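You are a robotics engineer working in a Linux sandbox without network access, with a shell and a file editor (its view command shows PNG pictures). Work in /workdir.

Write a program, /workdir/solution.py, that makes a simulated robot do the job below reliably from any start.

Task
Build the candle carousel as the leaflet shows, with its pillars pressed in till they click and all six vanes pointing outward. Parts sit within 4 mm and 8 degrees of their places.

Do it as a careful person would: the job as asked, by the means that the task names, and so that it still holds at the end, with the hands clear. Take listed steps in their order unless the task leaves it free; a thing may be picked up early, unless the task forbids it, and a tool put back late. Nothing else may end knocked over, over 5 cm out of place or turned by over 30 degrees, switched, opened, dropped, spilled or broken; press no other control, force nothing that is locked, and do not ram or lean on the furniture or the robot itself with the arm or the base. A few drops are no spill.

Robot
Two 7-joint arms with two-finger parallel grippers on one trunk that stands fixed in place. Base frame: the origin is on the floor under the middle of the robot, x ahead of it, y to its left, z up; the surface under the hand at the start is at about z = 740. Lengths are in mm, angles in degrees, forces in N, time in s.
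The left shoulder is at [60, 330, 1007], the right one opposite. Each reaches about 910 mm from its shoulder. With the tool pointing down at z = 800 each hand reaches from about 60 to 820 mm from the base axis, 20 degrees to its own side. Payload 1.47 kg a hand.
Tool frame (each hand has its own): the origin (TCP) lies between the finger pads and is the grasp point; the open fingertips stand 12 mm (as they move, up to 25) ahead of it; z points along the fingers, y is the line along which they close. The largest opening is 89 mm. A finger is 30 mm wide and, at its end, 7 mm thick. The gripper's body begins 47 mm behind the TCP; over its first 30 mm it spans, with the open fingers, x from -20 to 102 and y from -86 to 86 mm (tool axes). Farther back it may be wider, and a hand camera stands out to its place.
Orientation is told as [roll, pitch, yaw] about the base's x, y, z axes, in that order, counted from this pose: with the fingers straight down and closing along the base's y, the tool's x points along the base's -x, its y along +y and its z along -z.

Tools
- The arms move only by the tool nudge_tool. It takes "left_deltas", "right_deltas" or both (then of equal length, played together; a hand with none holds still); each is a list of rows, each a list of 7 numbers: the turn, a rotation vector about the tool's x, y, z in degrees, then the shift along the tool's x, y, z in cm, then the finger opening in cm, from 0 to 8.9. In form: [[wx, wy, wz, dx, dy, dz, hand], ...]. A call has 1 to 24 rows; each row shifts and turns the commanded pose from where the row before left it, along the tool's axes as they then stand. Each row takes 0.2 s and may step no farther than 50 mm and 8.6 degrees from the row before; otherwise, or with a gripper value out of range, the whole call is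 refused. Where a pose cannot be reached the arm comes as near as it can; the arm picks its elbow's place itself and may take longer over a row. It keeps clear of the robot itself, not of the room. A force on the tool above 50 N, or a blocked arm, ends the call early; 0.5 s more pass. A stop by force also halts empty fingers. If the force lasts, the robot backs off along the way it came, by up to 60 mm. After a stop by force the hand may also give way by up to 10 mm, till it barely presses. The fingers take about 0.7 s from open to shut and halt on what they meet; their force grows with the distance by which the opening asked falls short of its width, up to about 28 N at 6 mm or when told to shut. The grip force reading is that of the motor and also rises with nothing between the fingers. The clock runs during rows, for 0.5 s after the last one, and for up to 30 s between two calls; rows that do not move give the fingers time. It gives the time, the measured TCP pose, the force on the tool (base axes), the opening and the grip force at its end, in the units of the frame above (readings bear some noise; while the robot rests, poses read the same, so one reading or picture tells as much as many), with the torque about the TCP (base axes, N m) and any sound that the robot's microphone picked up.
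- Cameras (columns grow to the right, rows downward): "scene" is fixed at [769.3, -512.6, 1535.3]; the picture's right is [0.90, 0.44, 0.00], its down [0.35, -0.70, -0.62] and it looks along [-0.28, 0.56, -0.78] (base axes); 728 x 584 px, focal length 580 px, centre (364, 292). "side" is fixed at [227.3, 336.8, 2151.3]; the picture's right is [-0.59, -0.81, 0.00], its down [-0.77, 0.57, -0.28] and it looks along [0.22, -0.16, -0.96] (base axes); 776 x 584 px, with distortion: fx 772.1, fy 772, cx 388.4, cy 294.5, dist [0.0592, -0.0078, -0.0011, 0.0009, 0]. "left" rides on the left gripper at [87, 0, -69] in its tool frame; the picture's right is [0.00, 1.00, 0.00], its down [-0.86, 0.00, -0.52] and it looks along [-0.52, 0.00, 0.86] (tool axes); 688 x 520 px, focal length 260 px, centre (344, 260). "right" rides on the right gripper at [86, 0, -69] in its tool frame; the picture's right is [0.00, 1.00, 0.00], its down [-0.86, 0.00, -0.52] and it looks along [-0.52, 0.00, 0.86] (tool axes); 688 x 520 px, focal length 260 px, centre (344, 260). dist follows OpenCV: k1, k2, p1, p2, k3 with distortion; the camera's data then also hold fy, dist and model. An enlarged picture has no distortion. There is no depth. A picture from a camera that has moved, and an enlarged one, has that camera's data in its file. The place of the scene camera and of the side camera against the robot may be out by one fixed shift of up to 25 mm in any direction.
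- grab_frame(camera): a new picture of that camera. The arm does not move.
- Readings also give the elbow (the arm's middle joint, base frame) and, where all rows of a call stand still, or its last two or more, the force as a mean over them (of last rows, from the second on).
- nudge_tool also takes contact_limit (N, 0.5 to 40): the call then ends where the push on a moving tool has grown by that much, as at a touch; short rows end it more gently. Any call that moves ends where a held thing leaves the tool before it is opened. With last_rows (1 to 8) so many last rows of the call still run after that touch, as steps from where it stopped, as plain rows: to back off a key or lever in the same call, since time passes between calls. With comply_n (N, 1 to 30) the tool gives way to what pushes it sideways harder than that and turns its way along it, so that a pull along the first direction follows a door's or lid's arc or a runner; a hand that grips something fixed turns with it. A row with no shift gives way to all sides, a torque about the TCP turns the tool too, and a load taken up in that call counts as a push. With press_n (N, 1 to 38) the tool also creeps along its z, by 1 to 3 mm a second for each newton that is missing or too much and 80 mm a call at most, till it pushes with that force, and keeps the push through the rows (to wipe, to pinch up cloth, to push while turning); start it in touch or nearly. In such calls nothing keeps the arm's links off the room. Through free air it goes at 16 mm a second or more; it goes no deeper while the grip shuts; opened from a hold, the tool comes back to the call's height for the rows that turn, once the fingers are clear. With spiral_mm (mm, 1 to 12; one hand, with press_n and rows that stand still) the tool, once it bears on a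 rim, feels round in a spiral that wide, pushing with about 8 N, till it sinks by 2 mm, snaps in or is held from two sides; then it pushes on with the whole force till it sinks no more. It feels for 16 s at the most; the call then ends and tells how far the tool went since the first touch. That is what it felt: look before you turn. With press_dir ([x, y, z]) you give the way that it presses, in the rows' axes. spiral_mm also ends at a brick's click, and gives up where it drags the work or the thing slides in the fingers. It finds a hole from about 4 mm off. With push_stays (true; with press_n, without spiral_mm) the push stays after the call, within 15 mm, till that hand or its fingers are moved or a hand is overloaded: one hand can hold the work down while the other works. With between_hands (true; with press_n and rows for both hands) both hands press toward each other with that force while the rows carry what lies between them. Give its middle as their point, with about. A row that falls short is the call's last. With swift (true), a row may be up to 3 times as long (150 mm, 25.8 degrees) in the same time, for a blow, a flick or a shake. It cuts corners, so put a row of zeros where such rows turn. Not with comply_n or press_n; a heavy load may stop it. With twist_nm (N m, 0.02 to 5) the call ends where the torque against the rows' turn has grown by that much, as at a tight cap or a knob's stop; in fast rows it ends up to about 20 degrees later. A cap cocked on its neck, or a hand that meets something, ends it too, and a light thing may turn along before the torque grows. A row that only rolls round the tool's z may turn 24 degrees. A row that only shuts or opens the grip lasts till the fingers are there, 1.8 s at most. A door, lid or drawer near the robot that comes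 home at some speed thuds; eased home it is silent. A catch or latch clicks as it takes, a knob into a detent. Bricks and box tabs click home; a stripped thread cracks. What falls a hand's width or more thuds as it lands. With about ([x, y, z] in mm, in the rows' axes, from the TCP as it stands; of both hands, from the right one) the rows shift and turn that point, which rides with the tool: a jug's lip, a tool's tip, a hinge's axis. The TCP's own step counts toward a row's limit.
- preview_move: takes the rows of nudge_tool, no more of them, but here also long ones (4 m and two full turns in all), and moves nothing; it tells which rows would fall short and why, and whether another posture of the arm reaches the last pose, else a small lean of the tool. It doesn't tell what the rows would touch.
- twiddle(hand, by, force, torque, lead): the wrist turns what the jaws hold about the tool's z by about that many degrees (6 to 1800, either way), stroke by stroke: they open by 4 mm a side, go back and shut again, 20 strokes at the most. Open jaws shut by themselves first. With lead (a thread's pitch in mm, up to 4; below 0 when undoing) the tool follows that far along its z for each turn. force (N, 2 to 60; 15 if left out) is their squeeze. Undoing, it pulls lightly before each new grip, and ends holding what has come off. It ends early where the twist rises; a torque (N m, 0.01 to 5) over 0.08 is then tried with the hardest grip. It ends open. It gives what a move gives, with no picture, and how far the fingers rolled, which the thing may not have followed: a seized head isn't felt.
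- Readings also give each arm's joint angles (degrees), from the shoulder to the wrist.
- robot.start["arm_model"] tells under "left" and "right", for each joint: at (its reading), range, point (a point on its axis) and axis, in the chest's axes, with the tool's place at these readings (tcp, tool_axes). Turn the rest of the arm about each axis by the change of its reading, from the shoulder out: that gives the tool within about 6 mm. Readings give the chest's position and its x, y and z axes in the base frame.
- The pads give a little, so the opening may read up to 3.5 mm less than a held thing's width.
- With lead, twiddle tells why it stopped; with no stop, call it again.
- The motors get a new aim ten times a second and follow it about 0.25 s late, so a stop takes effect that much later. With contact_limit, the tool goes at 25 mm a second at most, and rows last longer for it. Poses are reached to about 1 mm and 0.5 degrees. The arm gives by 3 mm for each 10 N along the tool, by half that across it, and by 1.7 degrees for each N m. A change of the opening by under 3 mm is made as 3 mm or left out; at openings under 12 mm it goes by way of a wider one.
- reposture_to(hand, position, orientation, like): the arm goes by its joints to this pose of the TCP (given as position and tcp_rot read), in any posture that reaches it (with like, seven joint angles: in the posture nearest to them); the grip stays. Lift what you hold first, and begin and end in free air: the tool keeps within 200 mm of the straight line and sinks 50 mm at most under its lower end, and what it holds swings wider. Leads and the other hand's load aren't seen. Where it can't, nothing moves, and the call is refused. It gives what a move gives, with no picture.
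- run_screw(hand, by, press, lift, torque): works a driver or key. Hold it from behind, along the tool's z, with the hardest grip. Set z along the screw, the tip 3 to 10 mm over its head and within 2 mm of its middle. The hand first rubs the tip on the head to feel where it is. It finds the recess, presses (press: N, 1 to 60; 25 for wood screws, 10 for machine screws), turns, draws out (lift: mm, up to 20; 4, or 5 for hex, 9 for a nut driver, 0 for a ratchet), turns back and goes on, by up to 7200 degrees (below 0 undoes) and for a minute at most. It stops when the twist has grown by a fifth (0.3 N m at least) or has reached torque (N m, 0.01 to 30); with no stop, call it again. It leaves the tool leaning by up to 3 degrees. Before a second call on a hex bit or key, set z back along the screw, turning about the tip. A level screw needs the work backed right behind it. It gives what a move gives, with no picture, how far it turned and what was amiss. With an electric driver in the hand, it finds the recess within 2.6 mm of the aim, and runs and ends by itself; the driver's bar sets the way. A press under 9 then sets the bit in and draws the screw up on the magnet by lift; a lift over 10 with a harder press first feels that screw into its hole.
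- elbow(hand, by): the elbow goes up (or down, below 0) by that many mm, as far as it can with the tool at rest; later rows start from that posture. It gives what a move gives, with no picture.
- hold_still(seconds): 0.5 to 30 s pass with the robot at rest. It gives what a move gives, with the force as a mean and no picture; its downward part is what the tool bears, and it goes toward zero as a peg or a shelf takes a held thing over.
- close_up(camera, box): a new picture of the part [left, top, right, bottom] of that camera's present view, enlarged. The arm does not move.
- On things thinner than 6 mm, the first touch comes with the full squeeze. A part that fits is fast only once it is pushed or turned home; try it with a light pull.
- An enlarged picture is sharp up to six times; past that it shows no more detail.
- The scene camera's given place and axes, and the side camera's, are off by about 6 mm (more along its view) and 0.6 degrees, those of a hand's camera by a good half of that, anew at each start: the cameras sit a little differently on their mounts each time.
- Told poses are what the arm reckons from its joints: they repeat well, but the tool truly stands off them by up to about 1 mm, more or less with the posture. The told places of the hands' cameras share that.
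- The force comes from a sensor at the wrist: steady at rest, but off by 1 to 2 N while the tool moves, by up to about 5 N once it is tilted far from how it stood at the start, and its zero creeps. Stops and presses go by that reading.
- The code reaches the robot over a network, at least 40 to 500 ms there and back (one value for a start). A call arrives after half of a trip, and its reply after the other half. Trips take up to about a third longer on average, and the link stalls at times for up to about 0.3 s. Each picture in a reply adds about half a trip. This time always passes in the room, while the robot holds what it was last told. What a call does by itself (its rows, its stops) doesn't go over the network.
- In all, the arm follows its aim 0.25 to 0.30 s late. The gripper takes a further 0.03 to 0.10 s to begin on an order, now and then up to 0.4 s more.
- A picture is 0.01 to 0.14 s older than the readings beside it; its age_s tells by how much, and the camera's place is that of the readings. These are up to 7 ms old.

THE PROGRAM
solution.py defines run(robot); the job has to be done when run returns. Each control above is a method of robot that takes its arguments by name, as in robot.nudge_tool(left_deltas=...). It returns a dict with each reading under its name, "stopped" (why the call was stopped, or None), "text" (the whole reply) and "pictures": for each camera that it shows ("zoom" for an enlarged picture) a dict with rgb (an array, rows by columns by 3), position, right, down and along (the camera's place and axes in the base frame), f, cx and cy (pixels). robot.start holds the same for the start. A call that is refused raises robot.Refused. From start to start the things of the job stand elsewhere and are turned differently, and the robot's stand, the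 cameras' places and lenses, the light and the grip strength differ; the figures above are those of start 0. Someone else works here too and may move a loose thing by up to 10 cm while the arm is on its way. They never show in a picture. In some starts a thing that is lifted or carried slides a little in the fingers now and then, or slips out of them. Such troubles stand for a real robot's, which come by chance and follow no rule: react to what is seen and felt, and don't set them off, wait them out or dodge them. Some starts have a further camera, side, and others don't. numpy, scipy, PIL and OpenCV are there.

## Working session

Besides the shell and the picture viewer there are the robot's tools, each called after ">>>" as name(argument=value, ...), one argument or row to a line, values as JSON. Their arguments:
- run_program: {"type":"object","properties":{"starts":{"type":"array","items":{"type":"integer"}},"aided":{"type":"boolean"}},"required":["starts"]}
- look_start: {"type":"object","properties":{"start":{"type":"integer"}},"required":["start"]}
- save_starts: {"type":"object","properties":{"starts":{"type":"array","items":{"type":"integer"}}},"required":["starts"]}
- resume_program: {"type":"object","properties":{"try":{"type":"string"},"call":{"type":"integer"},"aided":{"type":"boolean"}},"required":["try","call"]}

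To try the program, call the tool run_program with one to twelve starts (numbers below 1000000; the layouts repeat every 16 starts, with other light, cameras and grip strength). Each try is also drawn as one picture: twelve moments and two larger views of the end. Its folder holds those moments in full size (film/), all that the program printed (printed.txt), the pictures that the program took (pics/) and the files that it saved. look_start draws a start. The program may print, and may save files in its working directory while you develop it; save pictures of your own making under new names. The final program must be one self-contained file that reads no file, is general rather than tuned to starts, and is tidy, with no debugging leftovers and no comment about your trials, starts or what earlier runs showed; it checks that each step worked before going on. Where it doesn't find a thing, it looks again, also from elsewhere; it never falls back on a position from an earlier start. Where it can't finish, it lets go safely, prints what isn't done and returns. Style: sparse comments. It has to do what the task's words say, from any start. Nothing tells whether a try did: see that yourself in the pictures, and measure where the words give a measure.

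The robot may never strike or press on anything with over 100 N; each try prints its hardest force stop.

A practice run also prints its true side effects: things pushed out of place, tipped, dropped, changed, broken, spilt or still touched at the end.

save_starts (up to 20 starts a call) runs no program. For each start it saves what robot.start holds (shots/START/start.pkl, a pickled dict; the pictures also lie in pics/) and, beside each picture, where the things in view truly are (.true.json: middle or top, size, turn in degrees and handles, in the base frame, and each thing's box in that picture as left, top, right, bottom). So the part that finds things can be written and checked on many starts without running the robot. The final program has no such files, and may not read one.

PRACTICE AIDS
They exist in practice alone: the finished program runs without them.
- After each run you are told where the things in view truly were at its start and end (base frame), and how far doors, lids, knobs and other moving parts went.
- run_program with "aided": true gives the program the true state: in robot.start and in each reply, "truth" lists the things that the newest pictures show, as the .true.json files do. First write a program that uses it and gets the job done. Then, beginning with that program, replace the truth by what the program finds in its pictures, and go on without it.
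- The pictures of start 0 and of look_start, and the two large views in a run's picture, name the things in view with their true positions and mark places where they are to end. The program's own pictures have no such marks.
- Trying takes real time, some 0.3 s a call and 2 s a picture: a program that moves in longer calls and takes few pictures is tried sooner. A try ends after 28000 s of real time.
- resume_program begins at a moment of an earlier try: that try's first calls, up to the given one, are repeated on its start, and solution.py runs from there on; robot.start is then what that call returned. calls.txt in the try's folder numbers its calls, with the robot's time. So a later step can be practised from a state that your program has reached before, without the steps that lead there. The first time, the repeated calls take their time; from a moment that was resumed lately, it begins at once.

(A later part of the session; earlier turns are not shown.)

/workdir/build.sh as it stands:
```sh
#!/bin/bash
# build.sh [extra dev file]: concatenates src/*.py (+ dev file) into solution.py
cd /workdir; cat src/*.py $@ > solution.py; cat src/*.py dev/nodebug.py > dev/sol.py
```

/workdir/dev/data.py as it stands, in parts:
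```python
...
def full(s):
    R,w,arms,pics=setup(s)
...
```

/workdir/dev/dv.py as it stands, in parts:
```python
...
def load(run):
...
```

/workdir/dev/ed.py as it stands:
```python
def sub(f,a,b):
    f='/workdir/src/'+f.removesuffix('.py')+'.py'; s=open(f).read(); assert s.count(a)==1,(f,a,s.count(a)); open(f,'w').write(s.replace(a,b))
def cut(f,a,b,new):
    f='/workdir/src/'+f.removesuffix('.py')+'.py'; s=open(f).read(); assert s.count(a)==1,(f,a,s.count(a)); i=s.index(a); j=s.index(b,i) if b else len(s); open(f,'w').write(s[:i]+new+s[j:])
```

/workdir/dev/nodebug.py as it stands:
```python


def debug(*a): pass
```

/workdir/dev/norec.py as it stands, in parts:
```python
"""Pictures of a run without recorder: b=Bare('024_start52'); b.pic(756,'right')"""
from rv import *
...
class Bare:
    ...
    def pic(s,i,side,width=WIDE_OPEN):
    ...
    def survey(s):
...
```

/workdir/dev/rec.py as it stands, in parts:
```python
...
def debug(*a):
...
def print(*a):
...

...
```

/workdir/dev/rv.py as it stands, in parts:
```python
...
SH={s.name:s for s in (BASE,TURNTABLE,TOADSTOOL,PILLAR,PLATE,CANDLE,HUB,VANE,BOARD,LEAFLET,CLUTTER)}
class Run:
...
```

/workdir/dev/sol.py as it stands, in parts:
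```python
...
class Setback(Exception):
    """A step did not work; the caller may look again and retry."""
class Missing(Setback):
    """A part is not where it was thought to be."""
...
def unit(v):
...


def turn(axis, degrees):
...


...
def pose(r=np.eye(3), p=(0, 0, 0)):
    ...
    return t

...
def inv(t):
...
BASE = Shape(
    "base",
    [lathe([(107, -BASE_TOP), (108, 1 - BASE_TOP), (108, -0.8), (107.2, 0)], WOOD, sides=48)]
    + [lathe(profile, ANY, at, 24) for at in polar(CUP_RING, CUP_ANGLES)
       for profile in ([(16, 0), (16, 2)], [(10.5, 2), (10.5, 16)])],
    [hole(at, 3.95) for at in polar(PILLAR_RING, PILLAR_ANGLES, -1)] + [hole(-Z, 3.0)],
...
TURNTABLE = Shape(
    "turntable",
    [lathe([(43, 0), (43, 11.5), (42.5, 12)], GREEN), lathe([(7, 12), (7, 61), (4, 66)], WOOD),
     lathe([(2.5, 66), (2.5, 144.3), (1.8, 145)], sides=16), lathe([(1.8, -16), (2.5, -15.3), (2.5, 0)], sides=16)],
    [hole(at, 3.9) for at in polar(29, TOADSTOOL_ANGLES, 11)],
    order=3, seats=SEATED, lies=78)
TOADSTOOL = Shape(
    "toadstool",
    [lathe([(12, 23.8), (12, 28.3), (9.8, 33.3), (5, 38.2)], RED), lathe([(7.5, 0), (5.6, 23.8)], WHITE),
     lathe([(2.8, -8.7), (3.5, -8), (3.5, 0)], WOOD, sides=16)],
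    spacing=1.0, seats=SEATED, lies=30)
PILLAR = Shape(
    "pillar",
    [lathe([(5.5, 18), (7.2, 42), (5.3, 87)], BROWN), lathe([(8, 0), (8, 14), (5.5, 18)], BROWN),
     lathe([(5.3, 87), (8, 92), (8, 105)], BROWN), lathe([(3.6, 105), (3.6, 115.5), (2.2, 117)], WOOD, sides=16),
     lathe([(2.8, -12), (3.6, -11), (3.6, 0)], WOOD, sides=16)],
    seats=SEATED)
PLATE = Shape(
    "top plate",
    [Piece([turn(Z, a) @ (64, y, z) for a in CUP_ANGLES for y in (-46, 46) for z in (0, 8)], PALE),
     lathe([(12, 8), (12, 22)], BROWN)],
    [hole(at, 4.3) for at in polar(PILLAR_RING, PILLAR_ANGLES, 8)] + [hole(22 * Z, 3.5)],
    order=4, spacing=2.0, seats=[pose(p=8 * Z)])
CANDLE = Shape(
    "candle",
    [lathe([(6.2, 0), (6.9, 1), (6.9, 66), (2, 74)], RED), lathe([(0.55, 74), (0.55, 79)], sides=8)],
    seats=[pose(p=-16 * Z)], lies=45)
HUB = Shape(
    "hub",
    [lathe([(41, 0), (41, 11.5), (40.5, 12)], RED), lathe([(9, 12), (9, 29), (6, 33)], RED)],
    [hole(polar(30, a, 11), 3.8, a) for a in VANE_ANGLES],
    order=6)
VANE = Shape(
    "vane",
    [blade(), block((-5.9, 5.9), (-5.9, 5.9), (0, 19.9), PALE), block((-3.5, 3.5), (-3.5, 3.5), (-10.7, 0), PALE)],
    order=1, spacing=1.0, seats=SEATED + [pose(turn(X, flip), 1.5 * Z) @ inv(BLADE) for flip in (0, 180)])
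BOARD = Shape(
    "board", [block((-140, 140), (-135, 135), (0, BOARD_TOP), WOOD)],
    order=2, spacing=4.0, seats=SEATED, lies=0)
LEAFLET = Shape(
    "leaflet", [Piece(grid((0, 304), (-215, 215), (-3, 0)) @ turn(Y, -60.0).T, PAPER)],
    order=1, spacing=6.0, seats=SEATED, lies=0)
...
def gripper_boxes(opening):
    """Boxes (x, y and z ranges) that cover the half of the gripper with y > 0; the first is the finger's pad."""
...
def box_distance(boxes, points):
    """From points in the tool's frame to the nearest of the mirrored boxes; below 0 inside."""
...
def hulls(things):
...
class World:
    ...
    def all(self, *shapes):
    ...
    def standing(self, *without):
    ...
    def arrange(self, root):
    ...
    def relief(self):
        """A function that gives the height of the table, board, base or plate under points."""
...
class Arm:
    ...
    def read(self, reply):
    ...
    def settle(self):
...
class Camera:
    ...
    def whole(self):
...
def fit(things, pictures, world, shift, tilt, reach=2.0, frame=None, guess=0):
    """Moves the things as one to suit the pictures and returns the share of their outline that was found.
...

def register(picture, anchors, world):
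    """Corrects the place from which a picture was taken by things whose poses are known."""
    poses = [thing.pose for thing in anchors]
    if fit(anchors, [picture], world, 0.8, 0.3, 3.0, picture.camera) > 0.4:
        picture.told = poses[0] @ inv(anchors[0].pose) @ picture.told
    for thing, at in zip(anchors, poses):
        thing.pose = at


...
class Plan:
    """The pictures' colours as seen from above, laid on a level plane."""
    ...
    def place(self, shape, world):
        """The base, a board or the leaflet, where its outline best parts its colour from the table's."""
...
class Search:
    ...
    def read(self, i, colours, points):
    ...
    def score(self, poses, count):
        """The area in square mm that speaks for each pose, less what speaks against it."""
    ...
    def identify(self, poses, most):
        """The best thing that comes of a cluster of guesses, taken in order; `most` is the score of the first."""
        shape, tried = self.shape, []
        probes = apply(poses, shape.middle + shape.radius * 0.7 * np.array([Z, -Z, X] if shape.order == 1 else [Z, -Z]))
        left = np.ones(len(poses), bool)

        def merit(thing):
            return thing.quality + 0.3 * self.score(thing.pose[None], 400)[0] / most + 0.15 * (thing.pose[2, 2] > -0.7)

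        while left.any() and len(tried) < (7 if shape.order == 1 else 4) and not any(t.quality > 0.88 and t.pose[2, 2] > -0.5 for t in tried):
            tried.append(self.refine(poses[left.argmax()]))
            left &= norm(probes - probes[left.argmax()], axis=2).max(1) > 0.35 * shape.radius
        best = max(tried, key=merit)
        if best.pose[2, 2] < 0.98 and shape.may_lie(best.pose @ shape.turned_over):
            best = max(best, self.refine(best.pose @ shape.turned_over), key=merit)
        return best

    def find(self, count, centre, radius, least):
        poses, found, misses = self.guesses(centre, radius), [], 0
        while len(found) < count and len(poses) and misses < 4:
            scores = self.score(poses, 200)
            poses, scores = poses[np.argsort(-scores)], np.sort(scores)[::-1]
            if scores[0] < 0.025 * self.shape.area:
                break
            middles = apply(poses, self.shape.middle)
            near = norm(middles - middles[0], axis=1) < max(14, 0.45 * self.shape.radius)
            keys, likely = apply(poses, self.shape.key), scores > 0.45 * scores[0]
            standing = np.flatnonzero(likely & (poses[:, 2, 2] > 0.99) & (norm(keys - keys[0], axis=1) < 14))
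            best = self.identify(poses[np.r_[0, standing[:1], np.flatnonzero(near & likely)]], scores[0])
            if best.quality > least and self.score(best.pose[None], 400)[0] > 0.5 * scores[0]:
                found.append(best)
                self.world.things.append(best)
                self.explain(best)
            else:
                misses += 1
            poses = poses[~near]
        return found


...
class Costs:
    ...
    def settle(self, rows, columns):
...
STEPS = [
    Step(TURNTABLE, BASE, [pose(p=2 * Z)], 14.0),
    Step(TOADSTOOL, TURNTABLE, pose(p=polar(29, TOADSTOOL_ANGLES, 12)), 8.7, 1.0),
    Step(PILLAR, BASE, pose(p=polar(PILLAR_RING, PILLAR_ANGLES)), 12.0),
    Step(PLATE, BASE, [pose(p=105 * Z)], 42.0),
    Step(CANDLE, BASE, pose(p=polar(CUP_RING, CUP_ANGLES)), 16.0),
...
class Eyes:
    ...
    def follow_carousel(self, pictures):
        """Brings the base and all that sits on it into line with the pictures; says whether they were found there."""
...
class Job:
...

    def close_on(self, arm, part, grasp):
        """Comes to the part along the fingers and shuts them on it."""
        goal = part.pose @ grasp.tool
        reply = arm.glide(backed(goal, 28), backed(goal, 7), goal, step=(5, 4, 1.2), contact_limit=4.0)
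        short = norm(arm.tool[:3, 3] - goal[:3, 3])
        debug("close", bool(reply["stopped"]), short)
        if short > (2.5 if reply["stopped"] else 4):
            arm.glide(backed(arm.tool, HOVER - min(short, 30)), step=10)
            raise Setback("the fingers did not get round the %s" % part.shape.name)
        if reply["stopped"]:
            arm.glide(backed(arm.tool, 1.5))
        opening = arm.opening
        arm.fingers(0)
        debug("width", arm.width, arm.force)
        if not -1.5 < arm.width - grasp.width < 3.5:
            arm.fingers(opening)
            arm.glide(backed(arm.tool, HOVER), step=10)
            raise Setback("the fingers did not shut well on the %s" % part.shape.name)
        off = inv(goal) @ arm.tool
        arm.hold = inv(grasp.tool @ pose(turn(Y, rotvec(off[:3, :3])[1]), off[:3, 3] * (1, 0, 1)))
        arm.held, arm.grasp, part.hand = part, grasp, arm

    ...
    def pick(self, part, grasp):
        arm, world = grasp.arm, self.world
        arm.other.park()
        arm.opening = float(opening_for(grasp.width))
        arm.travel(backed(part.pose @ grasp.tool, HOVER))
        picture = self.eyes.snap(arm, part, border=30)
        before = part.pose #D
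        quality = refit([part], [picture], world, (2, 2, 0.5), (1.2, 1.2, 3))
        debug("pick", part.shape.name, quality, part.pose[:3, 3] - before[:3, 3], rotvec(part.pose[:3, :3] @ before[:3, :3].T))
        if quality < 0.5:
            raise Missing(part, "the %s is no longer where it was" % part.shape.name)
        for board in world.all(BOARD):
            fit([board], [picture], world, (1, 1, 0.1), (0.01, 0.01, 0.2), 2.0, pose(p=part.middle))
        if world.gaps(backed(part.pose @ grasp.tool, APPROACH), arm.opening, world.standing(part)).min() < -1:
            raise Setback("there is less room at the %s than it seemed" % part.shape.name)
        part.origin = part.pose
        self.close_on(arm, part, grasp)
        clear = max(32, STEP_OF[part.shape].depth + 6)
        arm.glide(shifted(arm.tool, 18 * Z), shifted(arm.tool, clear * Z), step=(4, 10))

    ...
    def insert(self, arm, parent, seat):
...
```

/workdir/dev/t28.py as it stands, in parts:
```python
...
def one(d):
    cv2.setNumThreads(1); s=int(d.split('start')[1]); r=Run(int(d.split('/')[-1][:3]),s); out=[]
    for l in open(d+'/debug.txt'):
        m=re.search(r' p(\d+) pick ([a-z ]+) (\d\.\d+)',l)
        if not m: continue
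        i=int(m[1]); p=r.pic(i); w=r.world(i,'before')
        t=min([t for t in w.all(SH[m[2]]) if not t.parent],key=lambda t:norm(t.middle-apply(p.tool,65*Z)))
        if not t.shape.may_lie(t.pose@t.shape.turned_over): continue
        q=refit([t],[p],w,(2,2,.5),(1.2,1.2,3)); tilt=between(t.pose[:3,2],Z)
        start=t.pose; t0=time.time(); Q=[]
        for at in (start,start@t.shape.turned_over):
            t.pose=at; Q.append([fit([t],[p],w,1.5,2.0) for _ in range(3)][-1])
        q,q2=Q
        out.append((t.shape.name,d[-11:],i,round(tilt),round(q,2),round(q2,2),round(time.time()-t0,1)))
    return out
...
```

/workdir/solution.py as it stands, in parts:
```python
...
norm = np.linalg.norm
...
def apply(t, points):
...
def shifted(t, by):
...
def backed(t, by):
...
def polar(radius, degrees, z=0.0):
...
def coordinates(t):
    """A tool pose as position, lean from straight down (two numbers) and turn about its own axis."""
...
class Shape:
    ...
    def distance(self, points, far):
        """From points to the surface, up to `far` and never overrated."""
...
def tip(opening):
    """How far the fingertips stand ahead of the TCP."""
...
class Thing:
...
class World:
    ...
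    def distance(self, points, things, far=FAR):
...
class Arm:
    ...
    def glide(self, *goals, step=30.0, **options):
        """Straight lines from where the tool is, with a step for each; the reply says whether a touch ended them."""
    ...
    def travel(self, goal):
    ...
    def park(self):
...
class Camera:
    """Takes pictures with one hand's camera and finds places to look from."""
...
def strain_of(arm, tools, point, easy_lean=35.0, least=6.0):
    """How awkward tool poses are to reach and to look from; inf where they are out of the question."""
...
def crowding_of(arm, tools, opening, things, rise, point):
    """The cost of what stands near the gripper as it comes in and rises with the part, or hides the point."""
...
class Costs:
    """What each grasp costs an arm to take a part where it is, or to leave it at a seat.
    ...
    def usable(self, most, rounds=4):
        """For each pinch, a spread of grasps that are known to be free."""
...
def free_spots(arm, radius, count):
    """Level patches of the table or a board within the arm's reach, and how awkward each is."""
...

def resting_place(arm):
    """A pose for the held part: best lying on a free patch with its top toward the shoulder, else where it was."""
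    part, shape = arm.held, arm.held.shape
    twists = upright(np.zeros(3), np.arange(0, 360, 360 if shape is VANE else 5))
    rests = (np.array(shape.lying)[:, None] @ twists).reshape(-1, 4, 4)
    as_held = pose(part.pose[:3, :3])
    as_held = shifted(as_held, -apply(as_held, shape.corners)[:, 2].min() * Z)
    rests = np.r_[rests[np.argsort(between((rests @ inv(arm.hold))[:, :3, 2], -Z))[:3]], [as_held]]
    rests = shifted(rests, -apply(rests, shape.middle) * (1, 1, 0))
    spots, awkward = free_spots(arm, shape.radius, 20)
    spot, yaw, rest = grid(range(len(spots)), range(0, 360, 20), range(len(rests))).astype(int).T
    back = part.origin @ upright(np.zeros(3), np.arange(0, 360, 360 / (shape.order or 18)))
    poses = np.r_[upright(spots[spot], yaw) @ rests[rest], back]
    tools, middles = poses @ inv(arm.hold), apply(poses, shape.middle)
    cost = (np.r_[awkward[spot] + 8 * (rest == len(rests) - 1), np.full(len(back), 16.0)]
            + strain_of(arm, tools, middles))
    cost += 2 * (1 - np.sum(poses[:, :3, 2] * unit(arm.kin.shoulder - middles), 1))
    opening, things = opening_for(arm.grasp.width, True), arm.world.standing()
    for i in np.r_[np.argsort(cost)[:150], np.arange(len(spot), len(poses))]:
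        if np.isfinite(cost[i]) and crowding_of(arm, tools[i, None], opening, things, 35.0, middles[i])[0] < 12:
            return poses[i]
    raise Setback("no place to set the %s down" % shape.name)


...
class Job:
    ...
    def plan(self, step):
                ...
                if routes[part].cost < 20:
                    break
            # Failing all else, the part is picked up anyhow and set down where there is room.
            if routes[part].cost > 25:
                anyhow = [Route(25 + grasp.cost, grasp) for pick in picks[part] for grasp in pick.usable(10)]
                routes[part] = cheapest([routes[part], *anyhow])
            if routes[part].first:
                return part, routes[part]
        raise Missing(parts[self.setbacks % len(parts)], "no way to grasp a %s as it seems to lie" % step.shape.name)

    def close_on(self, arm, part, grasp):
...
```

```bash
cd /workdir; python3 - <<'E'
import sys; sys.path.insert(0,'dev')
from ed import *
sub('75_search','''        """The best thing that comes of a cluster of guesses, taken in order; `most` is the score of the first."""''','''        """The best thing that comes of a cluster of guesses, taken in order; `most` is a score that counts as full."""''')
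sub('75_search','''            best = self.identify(poses[np.r_[0, standing[:1], np.flatnonzero(near & likely)]], scores[0])
            if best.quality > least and self.score(best.pose[None], 400)[0] > 0.5 * scores[0]:
''','''            # Where a part in shadow shows little colour, its edges decide.
            most = max(scores[0], 0.15 * self.shape.area)
            best = self.identify(poses[np.r_[0, standing[:1], np.flatnonzero(near & likely)]], most)
            if best.quality > least and self.score(best.pose[None], 400)[0] > scores[0] - 0.5 * most:
''')
sub('70_fit','''def register(picture''','''def turn_over(thing, pictures, world):
    """Turns a thing over if that suits the pictures better, as a vane or a rod looks much the same both ways up."""
    start, qualities = thing.pose, []
    for at in (start, start @ thing.shape.turned_over):
        thing.pose = at
        qualities.append(max(fit([thing], pictures, world, 1.5, 2.0) for _ in range(3)))
    better = qualities[1] > qualities[0] + 0.03
    if not better:
        thing.pose = start
    return better


def register(picture''')
sub('90_job','''            raise Missing(part, "the %s is no longer where it was" % part.shape.name)
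''','''            raise Missing(part, "the %s is no longer where it was" % part.shape.name)
        if part.shape in (PILLAR, CANDLE, VANE) and part.pose[2, 2] < 0.98 and turn_over(part, [picture], world):
            raise Setback("the %s lies the other way round" % part.shape.name)
''')
E
./build.sh dev/rec.py; cp keep/final_024.py solution.py; cd dev; export OPENBLAS_NUM_THREADS=1; python3 -c "
from sol import *
print(VANE.area,CANDLE.area,PILLAR.area,TOADSTOOL.area)"; python3 t25.py; python3 - <<'E'
s=open('/workdir/dev/t28.py').read()
s=s.replace("Q.append([fit([t],[p],w,1.5,2.0) for _ in range(3)][-1])","Q.append(max(fit([t],[p],w,1.5,2.0) for _ in range(3)))")
open('/workdir/dev/t28.py','w').write(s)
E
python3 t28.py | grep lying;  python3 t21.py '02[23]' > /workdir/v/t21_after.txt; diff /workdir/v/t21_before.txt /workdir/v/t21_after.txt | sed 's/ [0-9]*s |/ |/' | sort -k2 | cut -c3- | uniq -u
```

```text
5216.0 3273.75 5505.75 2832.0
  refine [ 631.08 -398.29  770.25] [ 1.  0. -0.] [-0.    0.99  0.15] q 0.62 score 231
  refine [ 636.86 -398.67  770.44] [-0.96  0.3  -0.02] [0.29 0.94 0.2 ] q 0.74 score 164
  refine [ 630.88 -398.31  770.49] [1.   0.   0.02] [-0.    0.98  0.18] q 0.65 score 234
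[[   0.29    0.07   -0.96  633.09]
 [   0.94    0.18    0.3  -430.85]
 [   0.2    -0.98   -0.02  764.1 ]
 [   0.      0.      0.      1.  ]]
  refine [ 636.78 -399.41  770.11] [-0.95  0.3  -0.03] [0.29 0.94 0.17] q 0.68 score 97
  refine [ 631.28 -398.16  770.25] [1.   0.01 0.02] [-0.01  0.99  0.17] q 0.58 score 140
  refine [ 629.95 -397.27  769.82] [ 0.99 -0.12  0.05] [0.11 0.98 0.17] q 0.60 score 174
[[   0.29    0.08   -0.95  632.96]
 [   0.94    0.16    0.3  -431.75]
 [   0.17   -0.98   -0.03  764.68]
 [   0.      0.      0.      1.  ]]
pillar lying 2 median margin 0.06 time 0.2 [('021_start42', 55, 0.78, 0.74), ('021_start33', 45, 0.91, 0.84)]
toadstool lying 27 median margin 0.50 time 0.2 [('022_start36', 27, 0.37, 0.15), ('020_start27', 22, 0.44, 0.21), ('022_start36', 23, 0.78, 0.42), ('022_start37', 22, 0.73, 0.36)]
vane lying 49 median margin 0.09 time 0.2 [('020_start27', 85, 0.78, 0.8), ('021_start40', 103, 0.91, 0.91), ('021_start45', 115, 0.84, 0.83), ('020_start29', 99, 0.82, 0.8)]
1
12c3,12
```

```bash
cd /workdir; python3 - <<'E'
import sys; sys.path.insert(0,'dev')
from ed import *
sub('80_grasps','''def resting_place(arm):''','''def dragging(arm, part):
    """The cost of drawing a part toward a free patch, the pose of the shut fingertips on it, and their shift."""
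    world, rng, things = arm.world, arm.rng, arm.world.standing(part)
    points, shares = apply(part.pose, part.shape.sparse), np.linspace(0, 1, 6)
    spots, awkward = free_spots(arm, part.shape.radius, 300)
    shifts = polar(50, np.arange(0, 360, 15.0))
    drift = (norm((part.middle + shifts[:, None] - spots)[..., :2], axis=2) / 12 + awkward).min(1, initial=99)
    gaps = world.distance(points + 4 * Z + (shifts[:, None] * shares[:, None])[:, :, None], things).min(2)
    drift += 3 * np.maximum(gaps[:, 0] - gaps.min(1), 0)
    aims = rng.choice(points, 2000) + rng.normal(size=(2000, 3)) * 4
    tools = backed(pose(rng.choice(Camera.ATTITUDES, len(aims)), aims + 30 * Z), tip(0))
    for _ in range(8):
        gap = world.gaps(tools, 0.0, [part])
        tools = shifted(tools, np.outer(1 - gap, Z))
    cost = strain_of(arm, tools, part.middle) + (norm(apply(tools, tip(0) * Z) - part.middle, axis=1) / 25) ** 2
    cost[(gap > 2) | (world.gaps(shifted(tools, -4 * Z), 0.0, things) < 1)] = np.inf
    some, ways = np.argsort(cost)[:40], np.argsort(drift)[:6]
    passed = shifted(tools[some, None, None], shifts[ways, None] * shares[:, None]).reshape(-1, 4, 4)
    crowding = crowding_of(arm, passed, 0.0, things, 25.0, part.middle).reshape(len(some), len(ways), -1).max(2)
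    total = cost[some, None] + drift[ways] + crowding
    i, k = np.unravel_index(total.argmin(), total.shape)
    return total[i, k], arm, tools[some[i]], shifts[ways[k]]


def resting_place(arm):''')
sub('90_job','''        raise Missing(parts[self.setbacks % len(parts)], "no way to grasp a %s as it seems to lie" % step.shape.name)
''','''        part = parts[self.setbacks % len(parts)]
        if self.setbacks > 1:
            self.drag(part)
        raise Missing(part, "no way to grasp a %s as it seemed to lie" % step.shape.name)

    def drag(self, part):
        """Draws a part a little way into the open with a light touch of shut fingers, if they can get at it."""
        cost, arm, tool, shift = min((dragging(arm, part) for arm in self.arms), key=lambda option: option[0])
        debug("drag", cost, arm.side, coordinates(tool).round(), shift)
        if np.isfinite(cost):
            arm.other.park()
            arm.opening = 0.0
            arm.travel(shifted(tool, 25 * Z))
            if arm.glide(shifted(tool, 6 * Z), shifted(tool, -4.5 * Z), step=(4, 0.7), contact_limit=2.5)["stopped"]:
                debug("touched", arm.force, arm.tool[2, 3] - tool[2, 3])
                arm.glide(shifted(arm.tool, shift), step=3, contact_limit=8.0)
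                debug("dragged", arm.force, arm.tool[:3, 3] - tool[:3, 3])
            arm.glide(shifted(arm.tool, 25 * Z), step=5)
''')
E
./build.sh dev/rec.py; cp keep/final_024.py solution.py; cat > dev/t30.py <<'E'
from rv import *
r=Run(23,44); w=r.w; w.low,w.high,th=pickle.load(open('/workdir/v/w52.pkl','rb')); w.things=[Thing(SH[n],p) for n,p in th]; part=w.things[-1]
for a in r.job.arms:
    t0=time.time(); c,_,t,s=dragging(a,part); print(a.side,c,coordinates(t),apply(t,tip(0)*Z),s,time.time()-t0)
    if np.isfinite(c):
        p0=part.pose; part.pose=shifted(p0,s); print([len(Costs(b,part).usable(10)) for b in r.job.arms]); part.pose=p0
E
cd dev; python3 t30.py
```

```text
left 13.961302730624846 [731.15  56.53 786.71 -30.     0.   180.  ] [731.15  44.4  765.7 ] [-25.   43.3   0. ] 3.1947720050811768
[0, 0]
right inf [704.98  46.2  786.68   0.     0.   120.  ] [704.98  46.2  762.42] [-35.36  35.36   0.  ] 2.2585182189941406
```

```bash
cd /workdir; cat > dev/t31.py <<'E'
"""which fallen vanes round the finished carousel can be grasped or dragged"""
from rv import *
from multiprocessing import Pool
r=Run(23,44); w=r.w; w.low,w.high,th=pickle.load(open('/workdir/v/w52.pkl','rb')); base_things=[Thing(SH[n],p) for n,p in th[:-1]]
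def one(i):
    rng=np.random.default_rng(i); w.things=list(base_things); rel=w.relief(); shape=VANE
    for _ in range(999):
        at=pose(turn(polar(1,rng.uniform(0,360)),rng.uniform(0,30) if i%3==0 else 0)@turn(Z,rng.uniform(0,360)))@shape.lying[rng.integers(len(shape.lying))]
        at=shifted(at,w.things[0].middle*(1,1,0)+polar(rng.uniform(70,210),rng.uniform(0,360))-apply(at,shape.middle)); pts=apply(at,shape.cloud)
        at=shifted(at,(rel(pts)-pts[:,2]).max()*Z); pts=apply(at,shape.sparse)
        if w.distance(pts+Z,w.things,30.).min()>0: break
    t=Thing(shape,at); w.things.append(t)
    ok=any(Costs(a,t).usable(10) for a in r.job.arms); d=None
    if not ok: d=min((dragging(a,t) for a in r.job.arms),key=lambda o:o[0]); d=(d[0],d[3])
    return at,ok,d
if __name__=='__main__':
    with Pool(2) as P: A=P.map(one,range(int(sys.argv[1])),4)
    im=np.full((900,900,3),255,'u1'); c=base_things[0].middle
    uv=lambda p:np.stack([450-(p[...,1]-c[1])*1.7,450-(p[...,0]-c[0])*1.7],-1)
    for t in base_things:
        for h in hulls([t]): cv2.polylines(im,[cv2.convexHull(uv(h).astype(np.int32))],True,(150,150,150))
    for at,ok,d in A:
        col=(0,170,0) if ok else (0,140,255) if np.isfinite(d[0]) else (0,0,255); m=apply(at,VANE.middle)
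        a,b=uv(apply(at,np.array([[0,0,10],[70,0,10.]]))).astype(int).tolist(); cv2.line(im,a,b,col,1); cv2.circle(im,a,4,col,-1)
        if not ok and np.isfinite(d[0]): cv2.arrowedLine(im,uv(m).astype(int).tolist(),uv(m+d[1]).astype(int).tolist(),(255,0,0),1)
    cv2.imwrite('/workdir/v/a.png',im); print(sum(a[1] for a in A),sum(not a[1] and np.isfinite(a[2][0]) for a in A),len(A))
E
cd dev; export OPENBLAS_NUM_THREADS=1; time python3 t31.py 200
```

```text
146 51 200
real	2m38.851s
user	5m6.702s
sys	0m4.460s
```

View /workdir/v/a.png

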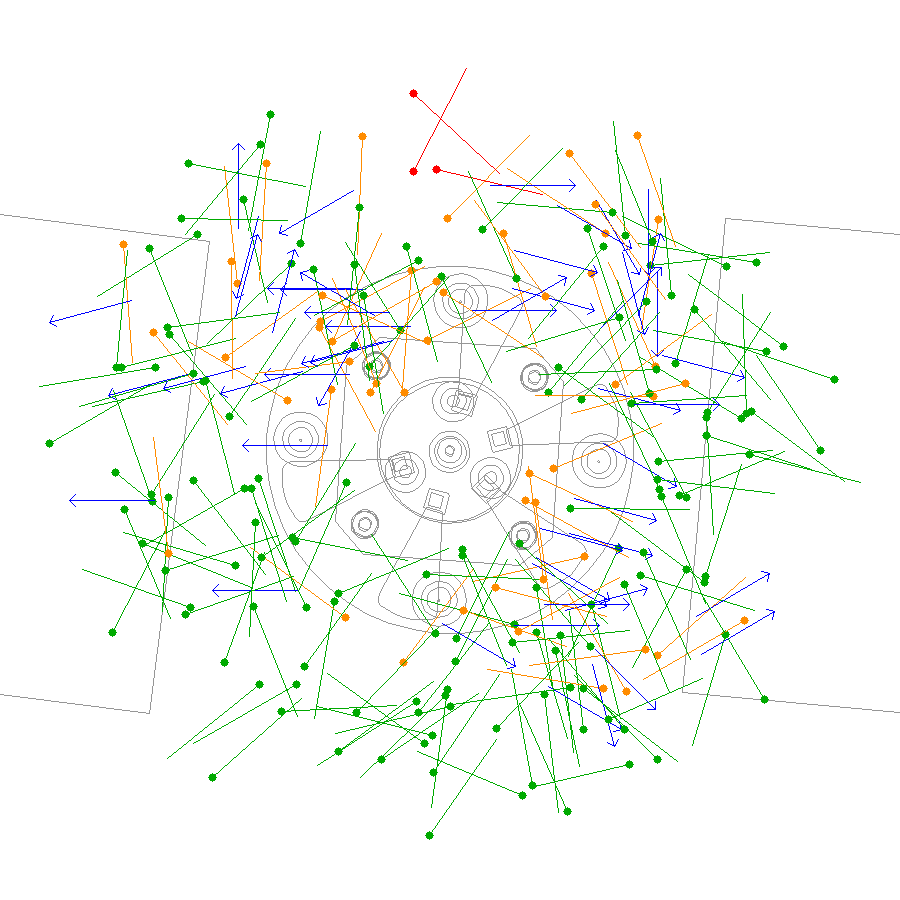

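```bash
cd /workdir; python3 - <<'E'
import sys; sys.path.insert(0,'dev')
from ed import *
sub('80_grasps','''    shifts = polar(50, np.arange(0, 360, 15.0))
''','''    awkward += np.maximum(spots[:, 2] - points[:, 2].min() - 4, 0)
    shifts = polar(50, np.arange(0, 360, 15.0))
''')
E
cat > dev/mk52.py <<'E'
from norec import *
b=Bare('024_start52'); b.survey(); w=b.w
base=w.all(BASE)[0]; e=b.job.eyes; e.base=base; e.height=base.pose[2,3]
for st in STEPS:
    for seat in st.seats[:5]:
        t=Thing(st.shape,None); t.parent=w.all(st.parent)[0]; t.seat=seat; w.things.append(t); w.arrange(base)
ps=[b.pic(i,'left') for i in (831,836,840,844)]
print(e.follow_carousel(ps))
for t in w.all(BOARD): print(fit([t],ps,w,(10,10,.1),(.01,.01,4),10),t.middle)
wide=[b.pic(876,'left'),b.pic(882,'right')]; w.things.append(Plan(wide,w.table).place(LEAFLET,w))
th=w.things
pickle.dump(dict(things=[(t.shape.name,t.pose,th.index(t.parent) if t.parent else None,t.seat) for t in th],bounds=(w.low,w.high),height=e.height,arms={k:(a.lens,a.tint) for k,a in b.arms.items()}),open('/workdir/v/state52.pkl','wb'))
E
cat > dev/resume52.py <<'E'


# practice only: goes on from a recorded state
_jinit2 = Job.__init__
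def _job2(self, robot):
    robot.start = dict(pickle.load(open("/workdir/shots/4/start.pkl", "rb")), **robot.start)
    _jinit2(self, robot)
    S = pickle.load(open("/workdir/v/state52.pkl", "rb")); w = self.world
    SH = {s.name: s for s in (BASE, TURNTABLE, TOADSTOOL, PILLAR, PLATE, CANDLE, HUB, VANE, BOARD, LEAFLET)}
    w.things = [Thing(SH[n], p) for n, p, *_ in S["things"]]
    for t, (_, _, par, seat) in zip(w.things, S["things"]):
        t.parent, t.seat, t.clicked = None if par is None else w.things[par], seat, True
    w.low, w.high = S["bounds"]; e = self.eyes; e.base, e.height, e.ready = w.all(BASE)[0], S["height"], True
    for a in self.arms:
        a.lens, a.tint = S["arms"][a.side]; a.settle(); e.cameras[a].whole()
    del self.reviews[PILLAR]
    self.last_seen, self.setbacks = np.array([690.0, -10, 912]), 1
Job.__init__ = _job2
E
./build.sh dev/rec.py dev/resume52.py; cd dev; python3 mk52.py; python3 t30.py
```

```text
True
0.5887211428416432 [646.23 250.06 749.04]
0.5820341234075886 [ 633.65 -331.1   748.98]
left 27.66102165375022 [731.15  56.53 786.71 -30.     0.   180.  ] [731.15  44.4  765.7 ] [-25.   43.3   0. ] 3.4464423656463623
[0, 0]
right inf [704.98  46.2  786.68   0.     0.   120.  ] [704.98  46.2  762.42] [-35.36  35.36   0.  ] 2.4271600246429443
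```

>>> resume_program(
  try="024_start52",
  call=774,
)

```text
start 52: the program ran to its end; ended at 1956 s after 174 calls; force stops 0; side effects: none; picture: runs/025_start52/film.png
truly, at the start (base frame, mm): carousel base middle [639.0, -51.0, 758.0], turned -94.0 degrees; green turntable middle [717.0, 153.0, 823.0], turned -98.0 degrees; red toadstool middle [553.0, 418.0, 750.0], turned 2.0 degrees; red toadstool middle [541.0, 302.0, 772.0], turned -98.0 degrees; red toadstool middle [533.0, 245.0, 772.0], turned -98.0 degrees; carousel top plate middle [717.0, 299.0, 777.0], turned -98.0 degrees; red fan hub middle [609.0, 146.0, 774.0], turned 3.0 degrees; fan vane middle [519.0, -207.0, 755.0], turned -29.0 degrees; fan vane middle [605.0, -460.0, 755.0], turned 48.0 degrees; fan vane middle [598.0, -256.0, 763.0], turned -96.0 degrees; fan vane middle [587.0, -370.0, 763.0], turned -96.0 degrees; fan vane middle [668.0, -262.0, 763.0], turned -96.0 degrees; fan vane middle [657.0, -377.0, 763.0], turned -96.0 degrees; thin red candle middle [608.0, 352.0, 779.0], turned -98.0 degrees; thin red candle middle [600.0, 294.0, 779.0], turned -98.0 degrees; thin red candle middle [522.0, 194.0, 779.0], turned -98.0 degrees
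truly, at the end (base frame, mm): carousel base middle [639.0, -51.0, 758.0], turned -94.0 degrees; green turntable middle [638.0, -52.0, 827.0], turned -95.0 degrees; red toadstool middle [627.0, -26.0, 788.0], turned -103.0 degrees; red toadstool middle [666.0, -54.0, 788.0], turned -13.0 degrees; red toadstool middle [622.0, -74.0, 787.0], turned -4.0 degrees; carousel top plate middle [638.0, -52.0, 876.0], turned 176.0 degrees; red fan hub middle [637.0, -53.0, 913.0], turned -17.0 degrees; fan vane middle [576.0, -34.0, 910.0], turned 163.0 degrees; fan vane middle [734.0, 18.0, 756.0], turned 168.0 degrees; fan vane middle [699.0, -71.0, 914.0], turned -17.0 degrees; fan vane middle [591.0, -97.0, 907.0], turned -137.0 degrees; fan vane middle [652.0, -116.0, 910.0], turned -76.0 degrees; fan vane middle [622.0, 9.0, 915.0], turned 103.0 degrees; thin red candle middle [551.0, -45.0, 797.0], turned 86.0 degrees; thin red candle middle [645.0, 36.0, 797.0], turned 73.0 degrees; thin red candle middle [727.0, -57.0, 797.0], turned -127.0 degrees
1575.2 c15 p3 !! Setback: no way to grasp a vane as it seemed to lie
1618.1 c31 p5 !! Setback: no way to grasp a vane as it seemed to lie
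1650.0 c44 p7 !! Setback: no way to grasp a vane as it seemed to lie
1682.6 c58 p9 !! Setback: no way to grasp a vane as it seemed to lie
1800.3 c113 p19 !! Setback: no way to grasp a vane as it seemed to lie
1835.5 c127 p21 !! Setback: no way to grasp a vane as it seemed to lie
1874.9 c142 p23 !! Setback: no way to grasp a vane as it seemed to lie
1911.4 c156 p25 !! Setback: no way to grasp a vane as it seemed to lie
1951.1 c172 p27 !! Setback: no way to grasp a vane as it seemed to lie
1956.1 c174 p27 !! Not done: vane (1 not in place, 0 not clicked)
cpu 119 pics 28 mem 438
```

```bash
cd /workdir; grep -v "carousel\|rotor\|hub" runs/025_start52/debug.txt | cut -c1-200
```

```text
1575.2 c15 p3 !! Setback: no way to grasp a vane as it seemed to lie
1596.0 c27 p5 drag 27.07 left [730.  56. 788. -30.   0. 180.] [-12.9  48.3   0. ]
1618.1 c31 p5 !! Setback: no way to grasp a vane as it seemed to lie
1628.0 c40 p7 drag 28.59 left [ 708.   42.  790.  -15.    0. -120.] [-12.9  48.3   0. ]
1650.0 c44 p7 !! Setback: no way to grasp a vane as it seemed to lie
1661.3 c54 p9 drag 30.37 left [736.  56. 786. -45.   0. 140.] [-25.   43.3   0. ]
1682.6 c58 p9 !! Setback: no way to grasp a vane as it seemed to lie
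1752.6 c106 p19 drag 28.77 left [743.  49. 783. -45.   0.  60.] [-25.   43.3   0. ]
1794.5 c111 p19 touched [0.4 0.2 0.5] -3.69
1798.6 c112 p19 dragged [ 0.8 -0.1 -0.1] [-24.9  42.8  -3.7]
1800.3 c113 p19 !! Setback: no way to grasp a vane as it seemed to lie
1809.5 c122 p21 drag 29.37 left [724.  57. 786. -30.   0. -20.] [-25.   43.3   0. ]
1835.5 c127 p21 !! Setback: no way to grasp a vane as it seemed to lie
1849.7 c137 p23 drag 30.73 left [736.  46. 787. -30.   0. -60.] [-25.   43.3   0. ]
1874.9 c142 p23 !! Setback: no way to grasp a vane as it seemed to lie
1888.8 c152 p25 drag 32.18 left [735.  46. 786. -45.   0.  80.] [-12.9  48.3   0. ]
1911.4 c156 p25 !! Setback: no way to grasp a vane as it seemed to lie
1924.4 c167 p27 drag 32.60 left [ 738.   40.  787.  -30.    0. -140.] [-12.9  48.3   0. ]
1945.4 c170 p27 touched [ 1.3 -0.1  1.2] -2.22
1949.5 c171 p27 dragged [ 0.8 -0.5  0.4] [-13.1  48.5  -3.1]
1951.1 c172 p27 !! Setback: no way to grasp a vane as it seemed to lie
1956.1 c174 p27 !! Not done: vane (1 not in place, 0 not clicked)
```

```bash
cd /workdir; python3 - <<'E'
import sys; sys.path.insert(0,'dev')
from ed import *
cut('80_grasps','def dragging(arm, part):','def resting_place(arm):','''def sweeping(arm, part, count=3000):
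    """The cost of sweeping a part toward a free patch, the arm, the pose of its shut fingers and their shift.

    The fingertips start behind the part or, where there is no room for that, on it.
    """
    world, rng, things = arm.world, arm.rng, arm.world.standing(part)
    points, shifts = apply(part.pose, part.shape.sparse), polar(60, np.arange(0, 360, 15.0))
    passed, low = shifts[:, None] * np.linspace(0, 1, 6)[:, None], points[:, 2].min()
    spots, awkward = free_spots(arm, part.shape.radius, 300)
    awkward = awkward + np.maximum(spots[:, 2] - low - 4, 0) + norm(part.middle + shifts[:, None] - spots, axis=2) / 12
    gaps = world.distance(points + 4 * Z + passed[:, :, None], things).min(2)
    drift = awkward.min(1, initial=99) + 3 * (gaps[:, 0] - gaps.min(1))
    ways, aims, runs = rng.choice(np.argsort(drift)[:8], count), rng.choice(points, count), rng.uniform(0, 0.4, count)
    tools = backed(pose(rng.choice(Camera.ATTITUDES, count), aims - 3 * Z - shifts[ways] * runs[:, None]), tip(0))
    cost = drift[ways] + strain_of(arm, tools, part.middle) + 6 * runs + (aims[:, 2] - low) / 8
    cost += (np.cross(aims - part.middle, unit(shifts[ways]))[:, 2] / 18) ** 2
    cost += 6 * (box_distance(gripper_boxes(0), apply(inv(tools), points)).min(1) < 2)
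    cost[world.gaps(tools, 0.0, things) < 1.5] = np.inf
    some = np.argsort(cost)[:150]
    sweeps = shifted(tools[some, None], passed[ways[some]]).reshape(-1, 4, 4)
    cost = cost[some] + crowding_of(arm, sweeps, 0.0, things, 35.0, part.middle).reshape(len(some), -1).max(1)
    best = some[cost.argmin()]
    return cost.min(), arm, tools[best], shifts[ways[best]]


''')
sub('90_job','self.drag(part)','self.sweep(part)')
cut('90_job','    def drag(self, part):','    def close_on(','''    def sweep(self, part):
        """Moves a part a little way into the open with a light touch of shut fingers, if they can get at it."""
        cost, arm, tool, shift = min((sweeping(arm, part) for arm in self.arms), key=lambda option: option[0])
        debug("sweep", cost, arm.side, coordinates(tool).round(), shift)
        if np.isfinite(cost):
            arm.other.park()
            arm.opening = 0.0
            arm.travel(shifted(tool, 35 * Z))
            arm.glide(tool, step=1, contact_limit=2.5)
            debug("down", arm.force, arm.tool[2, 3] - tool[2, 3])
            arm.glide(shifted(arm.tool, shift), step=3, contact_limit=6.0)
            debug("swept", arm.force, arm.tool[:3, 3] - tool[:3, 3])
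            arm.glide(shifted(arm.tool, 35 * Z), step=5)

''')
E
sed -i 's/dragging/sweeping/' dev/t30.py dev/t31.py
./build.sh dev/rec.py dev/resume52.py; cd dev; export OPENBLAS_NUM_THREADS=1; python3 t30.py; time python3 t31.py 200
```

```text
left 44.17662587318443 [752.83  48.2  774.1  -45.     0.    60.  ] [752.83  31.04 756.95] [-42.43  42.43   0.  ] 2.0610036849975586
[10, 0]
right inf [762.69  26.11 774.71   0.   -15.   -80.  ] [768.96  26.11 751.28] [42.43 42.43  0.  ] 2.0255544185638428
146 49 200
real	2m10.378s
user	3m57.101s
sys	0m5.458s
```

>>> resume_program(
  try="024_start52",
  call=774,
)

```text
start 52: the program ran to its end; ended at 1984 s after 185 calls; force stops 0; side effects: none; picture: runs/026_start52/film.png
truly, at the start (base frame, mm): carousel base middle [639.0, -51.0, 758.0], turned -94.0 degrees; green turntable middle [717.0, 153.0, 823.0], turned -98.0 degrees; red toadstool middle [553.0, 418.0, 750.0], turned 2.0 degrees; red toadstool middle [541.0, 302.0, 772.0], turned -98.0 degrees; red toadstool middle [533.0, 245.0, 772.0], turned -98.0 degrees; carousel top plate middle [717.0, 299.0, 777.0], turned -98.0 degrees; red fan hub middle [609.0, 146.0, 774.0], turned 3.0 degrees; fan vane middle [519.0, -207.0, 755.0], turned -29.0 degrees; fan vane middle [605.0, -460.0, 755.0], turned 48.0 degrees; fan vane middle [598.0, -256.0, 763.0], turned -96.0 degrees; fan vane middle [587.0, -370.0, 763.0], turned -96.0 degrees; fan vane middle [668.0, -262.0, 763.0], turned -96.0 degrees; fan vane middle [657.0, -377.0, 763.0], turned -96.0 degrees; thin red candle middle [608.0, 352.0, 779.0], turned -98.0 degrees; thin red candle middle [600.0, 294.0, 779.0], turned -98.0 degrees; thin red candle middle [522.0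, 194.0, 779.0], turned -98.0 degrees
truly, at the end (base frame, mm): carousel base middle [639.0, -51.0, 758.0], turned -94.0 degrees; green turntable middle [638.0, -52.0, 827.0], turned -96.0 degrees; red toadstool middle [627.0, -26.0, 787.0], turned -104.0 degrees; red toadstool middle [666.0, -54.0, 788.0], turned -13.0 degrees; red toadstool middle [622.0, -74.0, 787.0], turned -4.0 degrees; carousel top plate middle [639.0, -52.0, 876.0], turned 176.0 degrees; red fan hub middle [637.0, -52.0, 913.0], turned -22.0 degrees; fan vane middle [577.0, -29.0, 909.0], turned 158.0 degrees; fan vane middle [731.0, 17.0, 756.0], turned 166.0 degrees; fan vane middle [697.0, -76.0, 915.0], turned -22.0 degrees; fan vane middle [587.0, -92.0, 908.0], turned -142.0 degrees; fan vane middle [646.0, -116.0, 911.0], turned -81.0 degrees; fan vane middle [628.0, 11.0, 914.0], turned 98.0 degrees; thin red candle middle [551.0, -45.0, 797.0], turned 86.0 degrees; thin red candle middle [645.0, 36.0, 797.0], turned 73.0 degrees; thin red candle middle [727.0, -57.0, 797.0], turned -127.0 degrees
1575.2 c15 p3 !! Setback: no way to grasp a vane as it seemed to lie
1625.2 c33 p5 !! Setback: no way to grasp a vane as it seemed to lie
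1667.0 c49 p7 !! Setback: no way to grasp a vane as it seemed to lie
1704.0 c64 p9 !! Setback: no way to grasp a vane as it seemed to lie
1826.7 c121 p19 !! Setback: no way to grasp a vane as it seemed to lie
1863.6 c136 p21 !! Setback: no way to grasp a vane as it seemed to lie
1900.5 c150 p23 !! Setback: no way to grasp a vane as it seemed to lie
1942.4 c166 p25 !! Setback: no way to grasp a vane as it seemed to lie
1979.2 c182 p27 !! Setback: no way to grasp a vane as it seemed to lie
1984.0 c185 p27 !! Not done: vane (1 not in place, 0 not clicked)
cpu 111 pics 28 mem 568
```

```bash
cd /workdir; grep -v "carousel\|rotor\|hub" runs/026_start52/debug.txt | cut -c1-200; cd dev; python3 rv.py 26 52 4 5 6 7
```

```text
1575.2 c15 p3 !! Setback: no way to grasp a vane as it seemed to lie
1595.7 c27 p5 sweep 39.75 left [ 727.   55.  780.  -30.    0. -140.] [-42.4  42.4   0. ]
1618.3 c31 p5 down [ 0.5 -0.3  0.1] 1.31
1623.1 c32 p5 swept [ 0.6 -0.2  0. ] [-42.3  42.9   1.3]
1625.2 c33 p5 !! Setback: no way to grasp a vane as it seemed to lie
1634.5 c42 p7 sweep 40.49 left [744.  44. 778. -30.   0. 120.] [-42.4  42.4   0. ]
1660.0 c47 p7 down [ 0.6 -0.2 -0.2] 3.30
1664.8 c48 p7 swept [ 0.7 -0.4  0. ] [-40.9  41.3   4.1]
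1667.0 c49 p7 !! Setback: no way to grasp a vane as it seemed to lie
1677.3 c58 p9 sweep 45.24 left [750.  36. 775. -30.   0. 180.] [-15.5  58.    0. ]
1697.3 c62 p9 down [ 0.5  0.2 -0.1] 11.03
1701.9 c63 p9 swept [ 0.6 -0.5  0. ] [-15.4  56.9  10.5]
1704.0 c64 p9 !! Setback: no way to grasp a vane as it seemed to lie
1775.6 c113 p19 sweep 41.90 left [750.  39. 774. -45.   0. 140.] [-30.  52.   0.]
1819.9 c119 p19 down [0.5 0.1 1.2] 11.61
1824.6 c120 p19 swept [ 0.4 -0.1  0.1] [-30.   49.8  12.2]
1826.7 c121 p19 !! Setback: no way to grasp a vane as it seemed to lie
1835.7 c130 p21 sweep 49.68 left [ 751.   35.  774.  -45.    0. -140.] [-30.  52.   0.]
1856.9 c134 p21 down [ 0.5 -0.1  0.5] 9.66
1861.6 c135 p21 swept [ 0.5  0.  -0.2] [-31.8  51.    9.1]
1863.6 c136 p21 !! Setback: no way to grasp a vane as it seemed to lie
1872.7 c145 p23 sweep 43.19 left [746.  24. 778. -30.   0. -80.] [ 0. 60.  0.]
1893.8 c148 p23 down [ 0.6 -0.1  1.1] 12.67
1898.5 c149 p23 swept [ 0.5 -0.6  0.1] [-0.4 60.  12.6]
1900.5 c150 p23 !! Setback: no way to grasp a vane as it seemed to lie
1914.0 c160 p25 sweep 40.95 left [750.  31. 778. -30.   0. 100.] [-30.  52.   0.]
1935.7 c164 p25 down [0.8 0.2 1.3] 6.55
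1940.3 c165 p25 swept [ 1.2 -0.3  0.6] [-30.2  53.4   6.7]
1942.4 c166 p25 !! Setback: no way to grasp a vane as it seemed to lie
1952.6 c176 p27 sweep 43.73 left [750.  21. 780. -30.   0.  80.] [-15.5  58.    0. ]
1972.5 c180 p27 down [1.  0.2 1.4] 10.08
1977.1 c181 p27 swept [ 0.7 -0.3  0.4] [-16.5  56.1   9.5]
1979.2 c182 p27 !! Setback: no way to grasp a vane as it seemed to lie
1984.0 c185 p27 !! Not done: vane (1 not in place, 0 not clicked)
```

View /workdir/v/a.png

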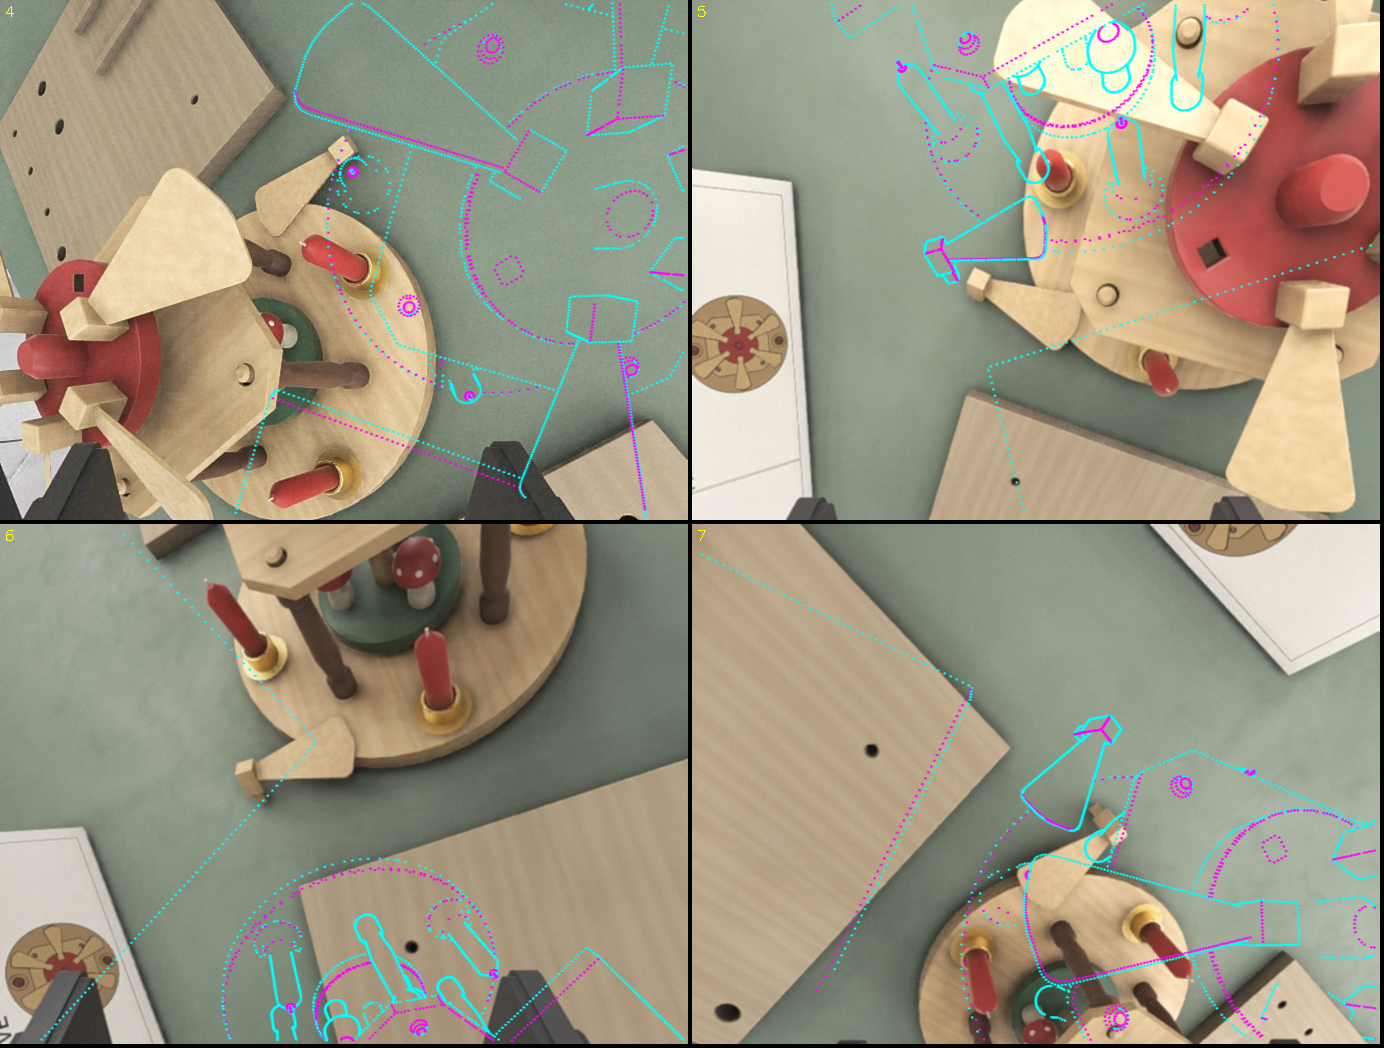

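```bash
cd /workdir; python3 - <<'E'
import sys; sys.path.insert(0,'dev')
from ed import *
cut('90_job','''            arm.glide(tool, step=1, contact_limit=2.5)''','''            debug("swept"''','''            on_it = arm.glide(tool, step=1.5, contact_limit=3.0)["stopped"]
            debug("down", arm.force, arm.tool[2, 3] - tool[2, 3])
            touch = dict(press_n=3.0, press_dir=(-tool[2, :3]).tolist()) if on_it else dict(contact_limit=5.0)
            arm.glide(shifted(arm.tool, shift * (0.7 if on_it else 1)), step=4, **touch)
''')
E
./build.sh dev/rec.py dev/resume52.py
```

```text
(no output)
```

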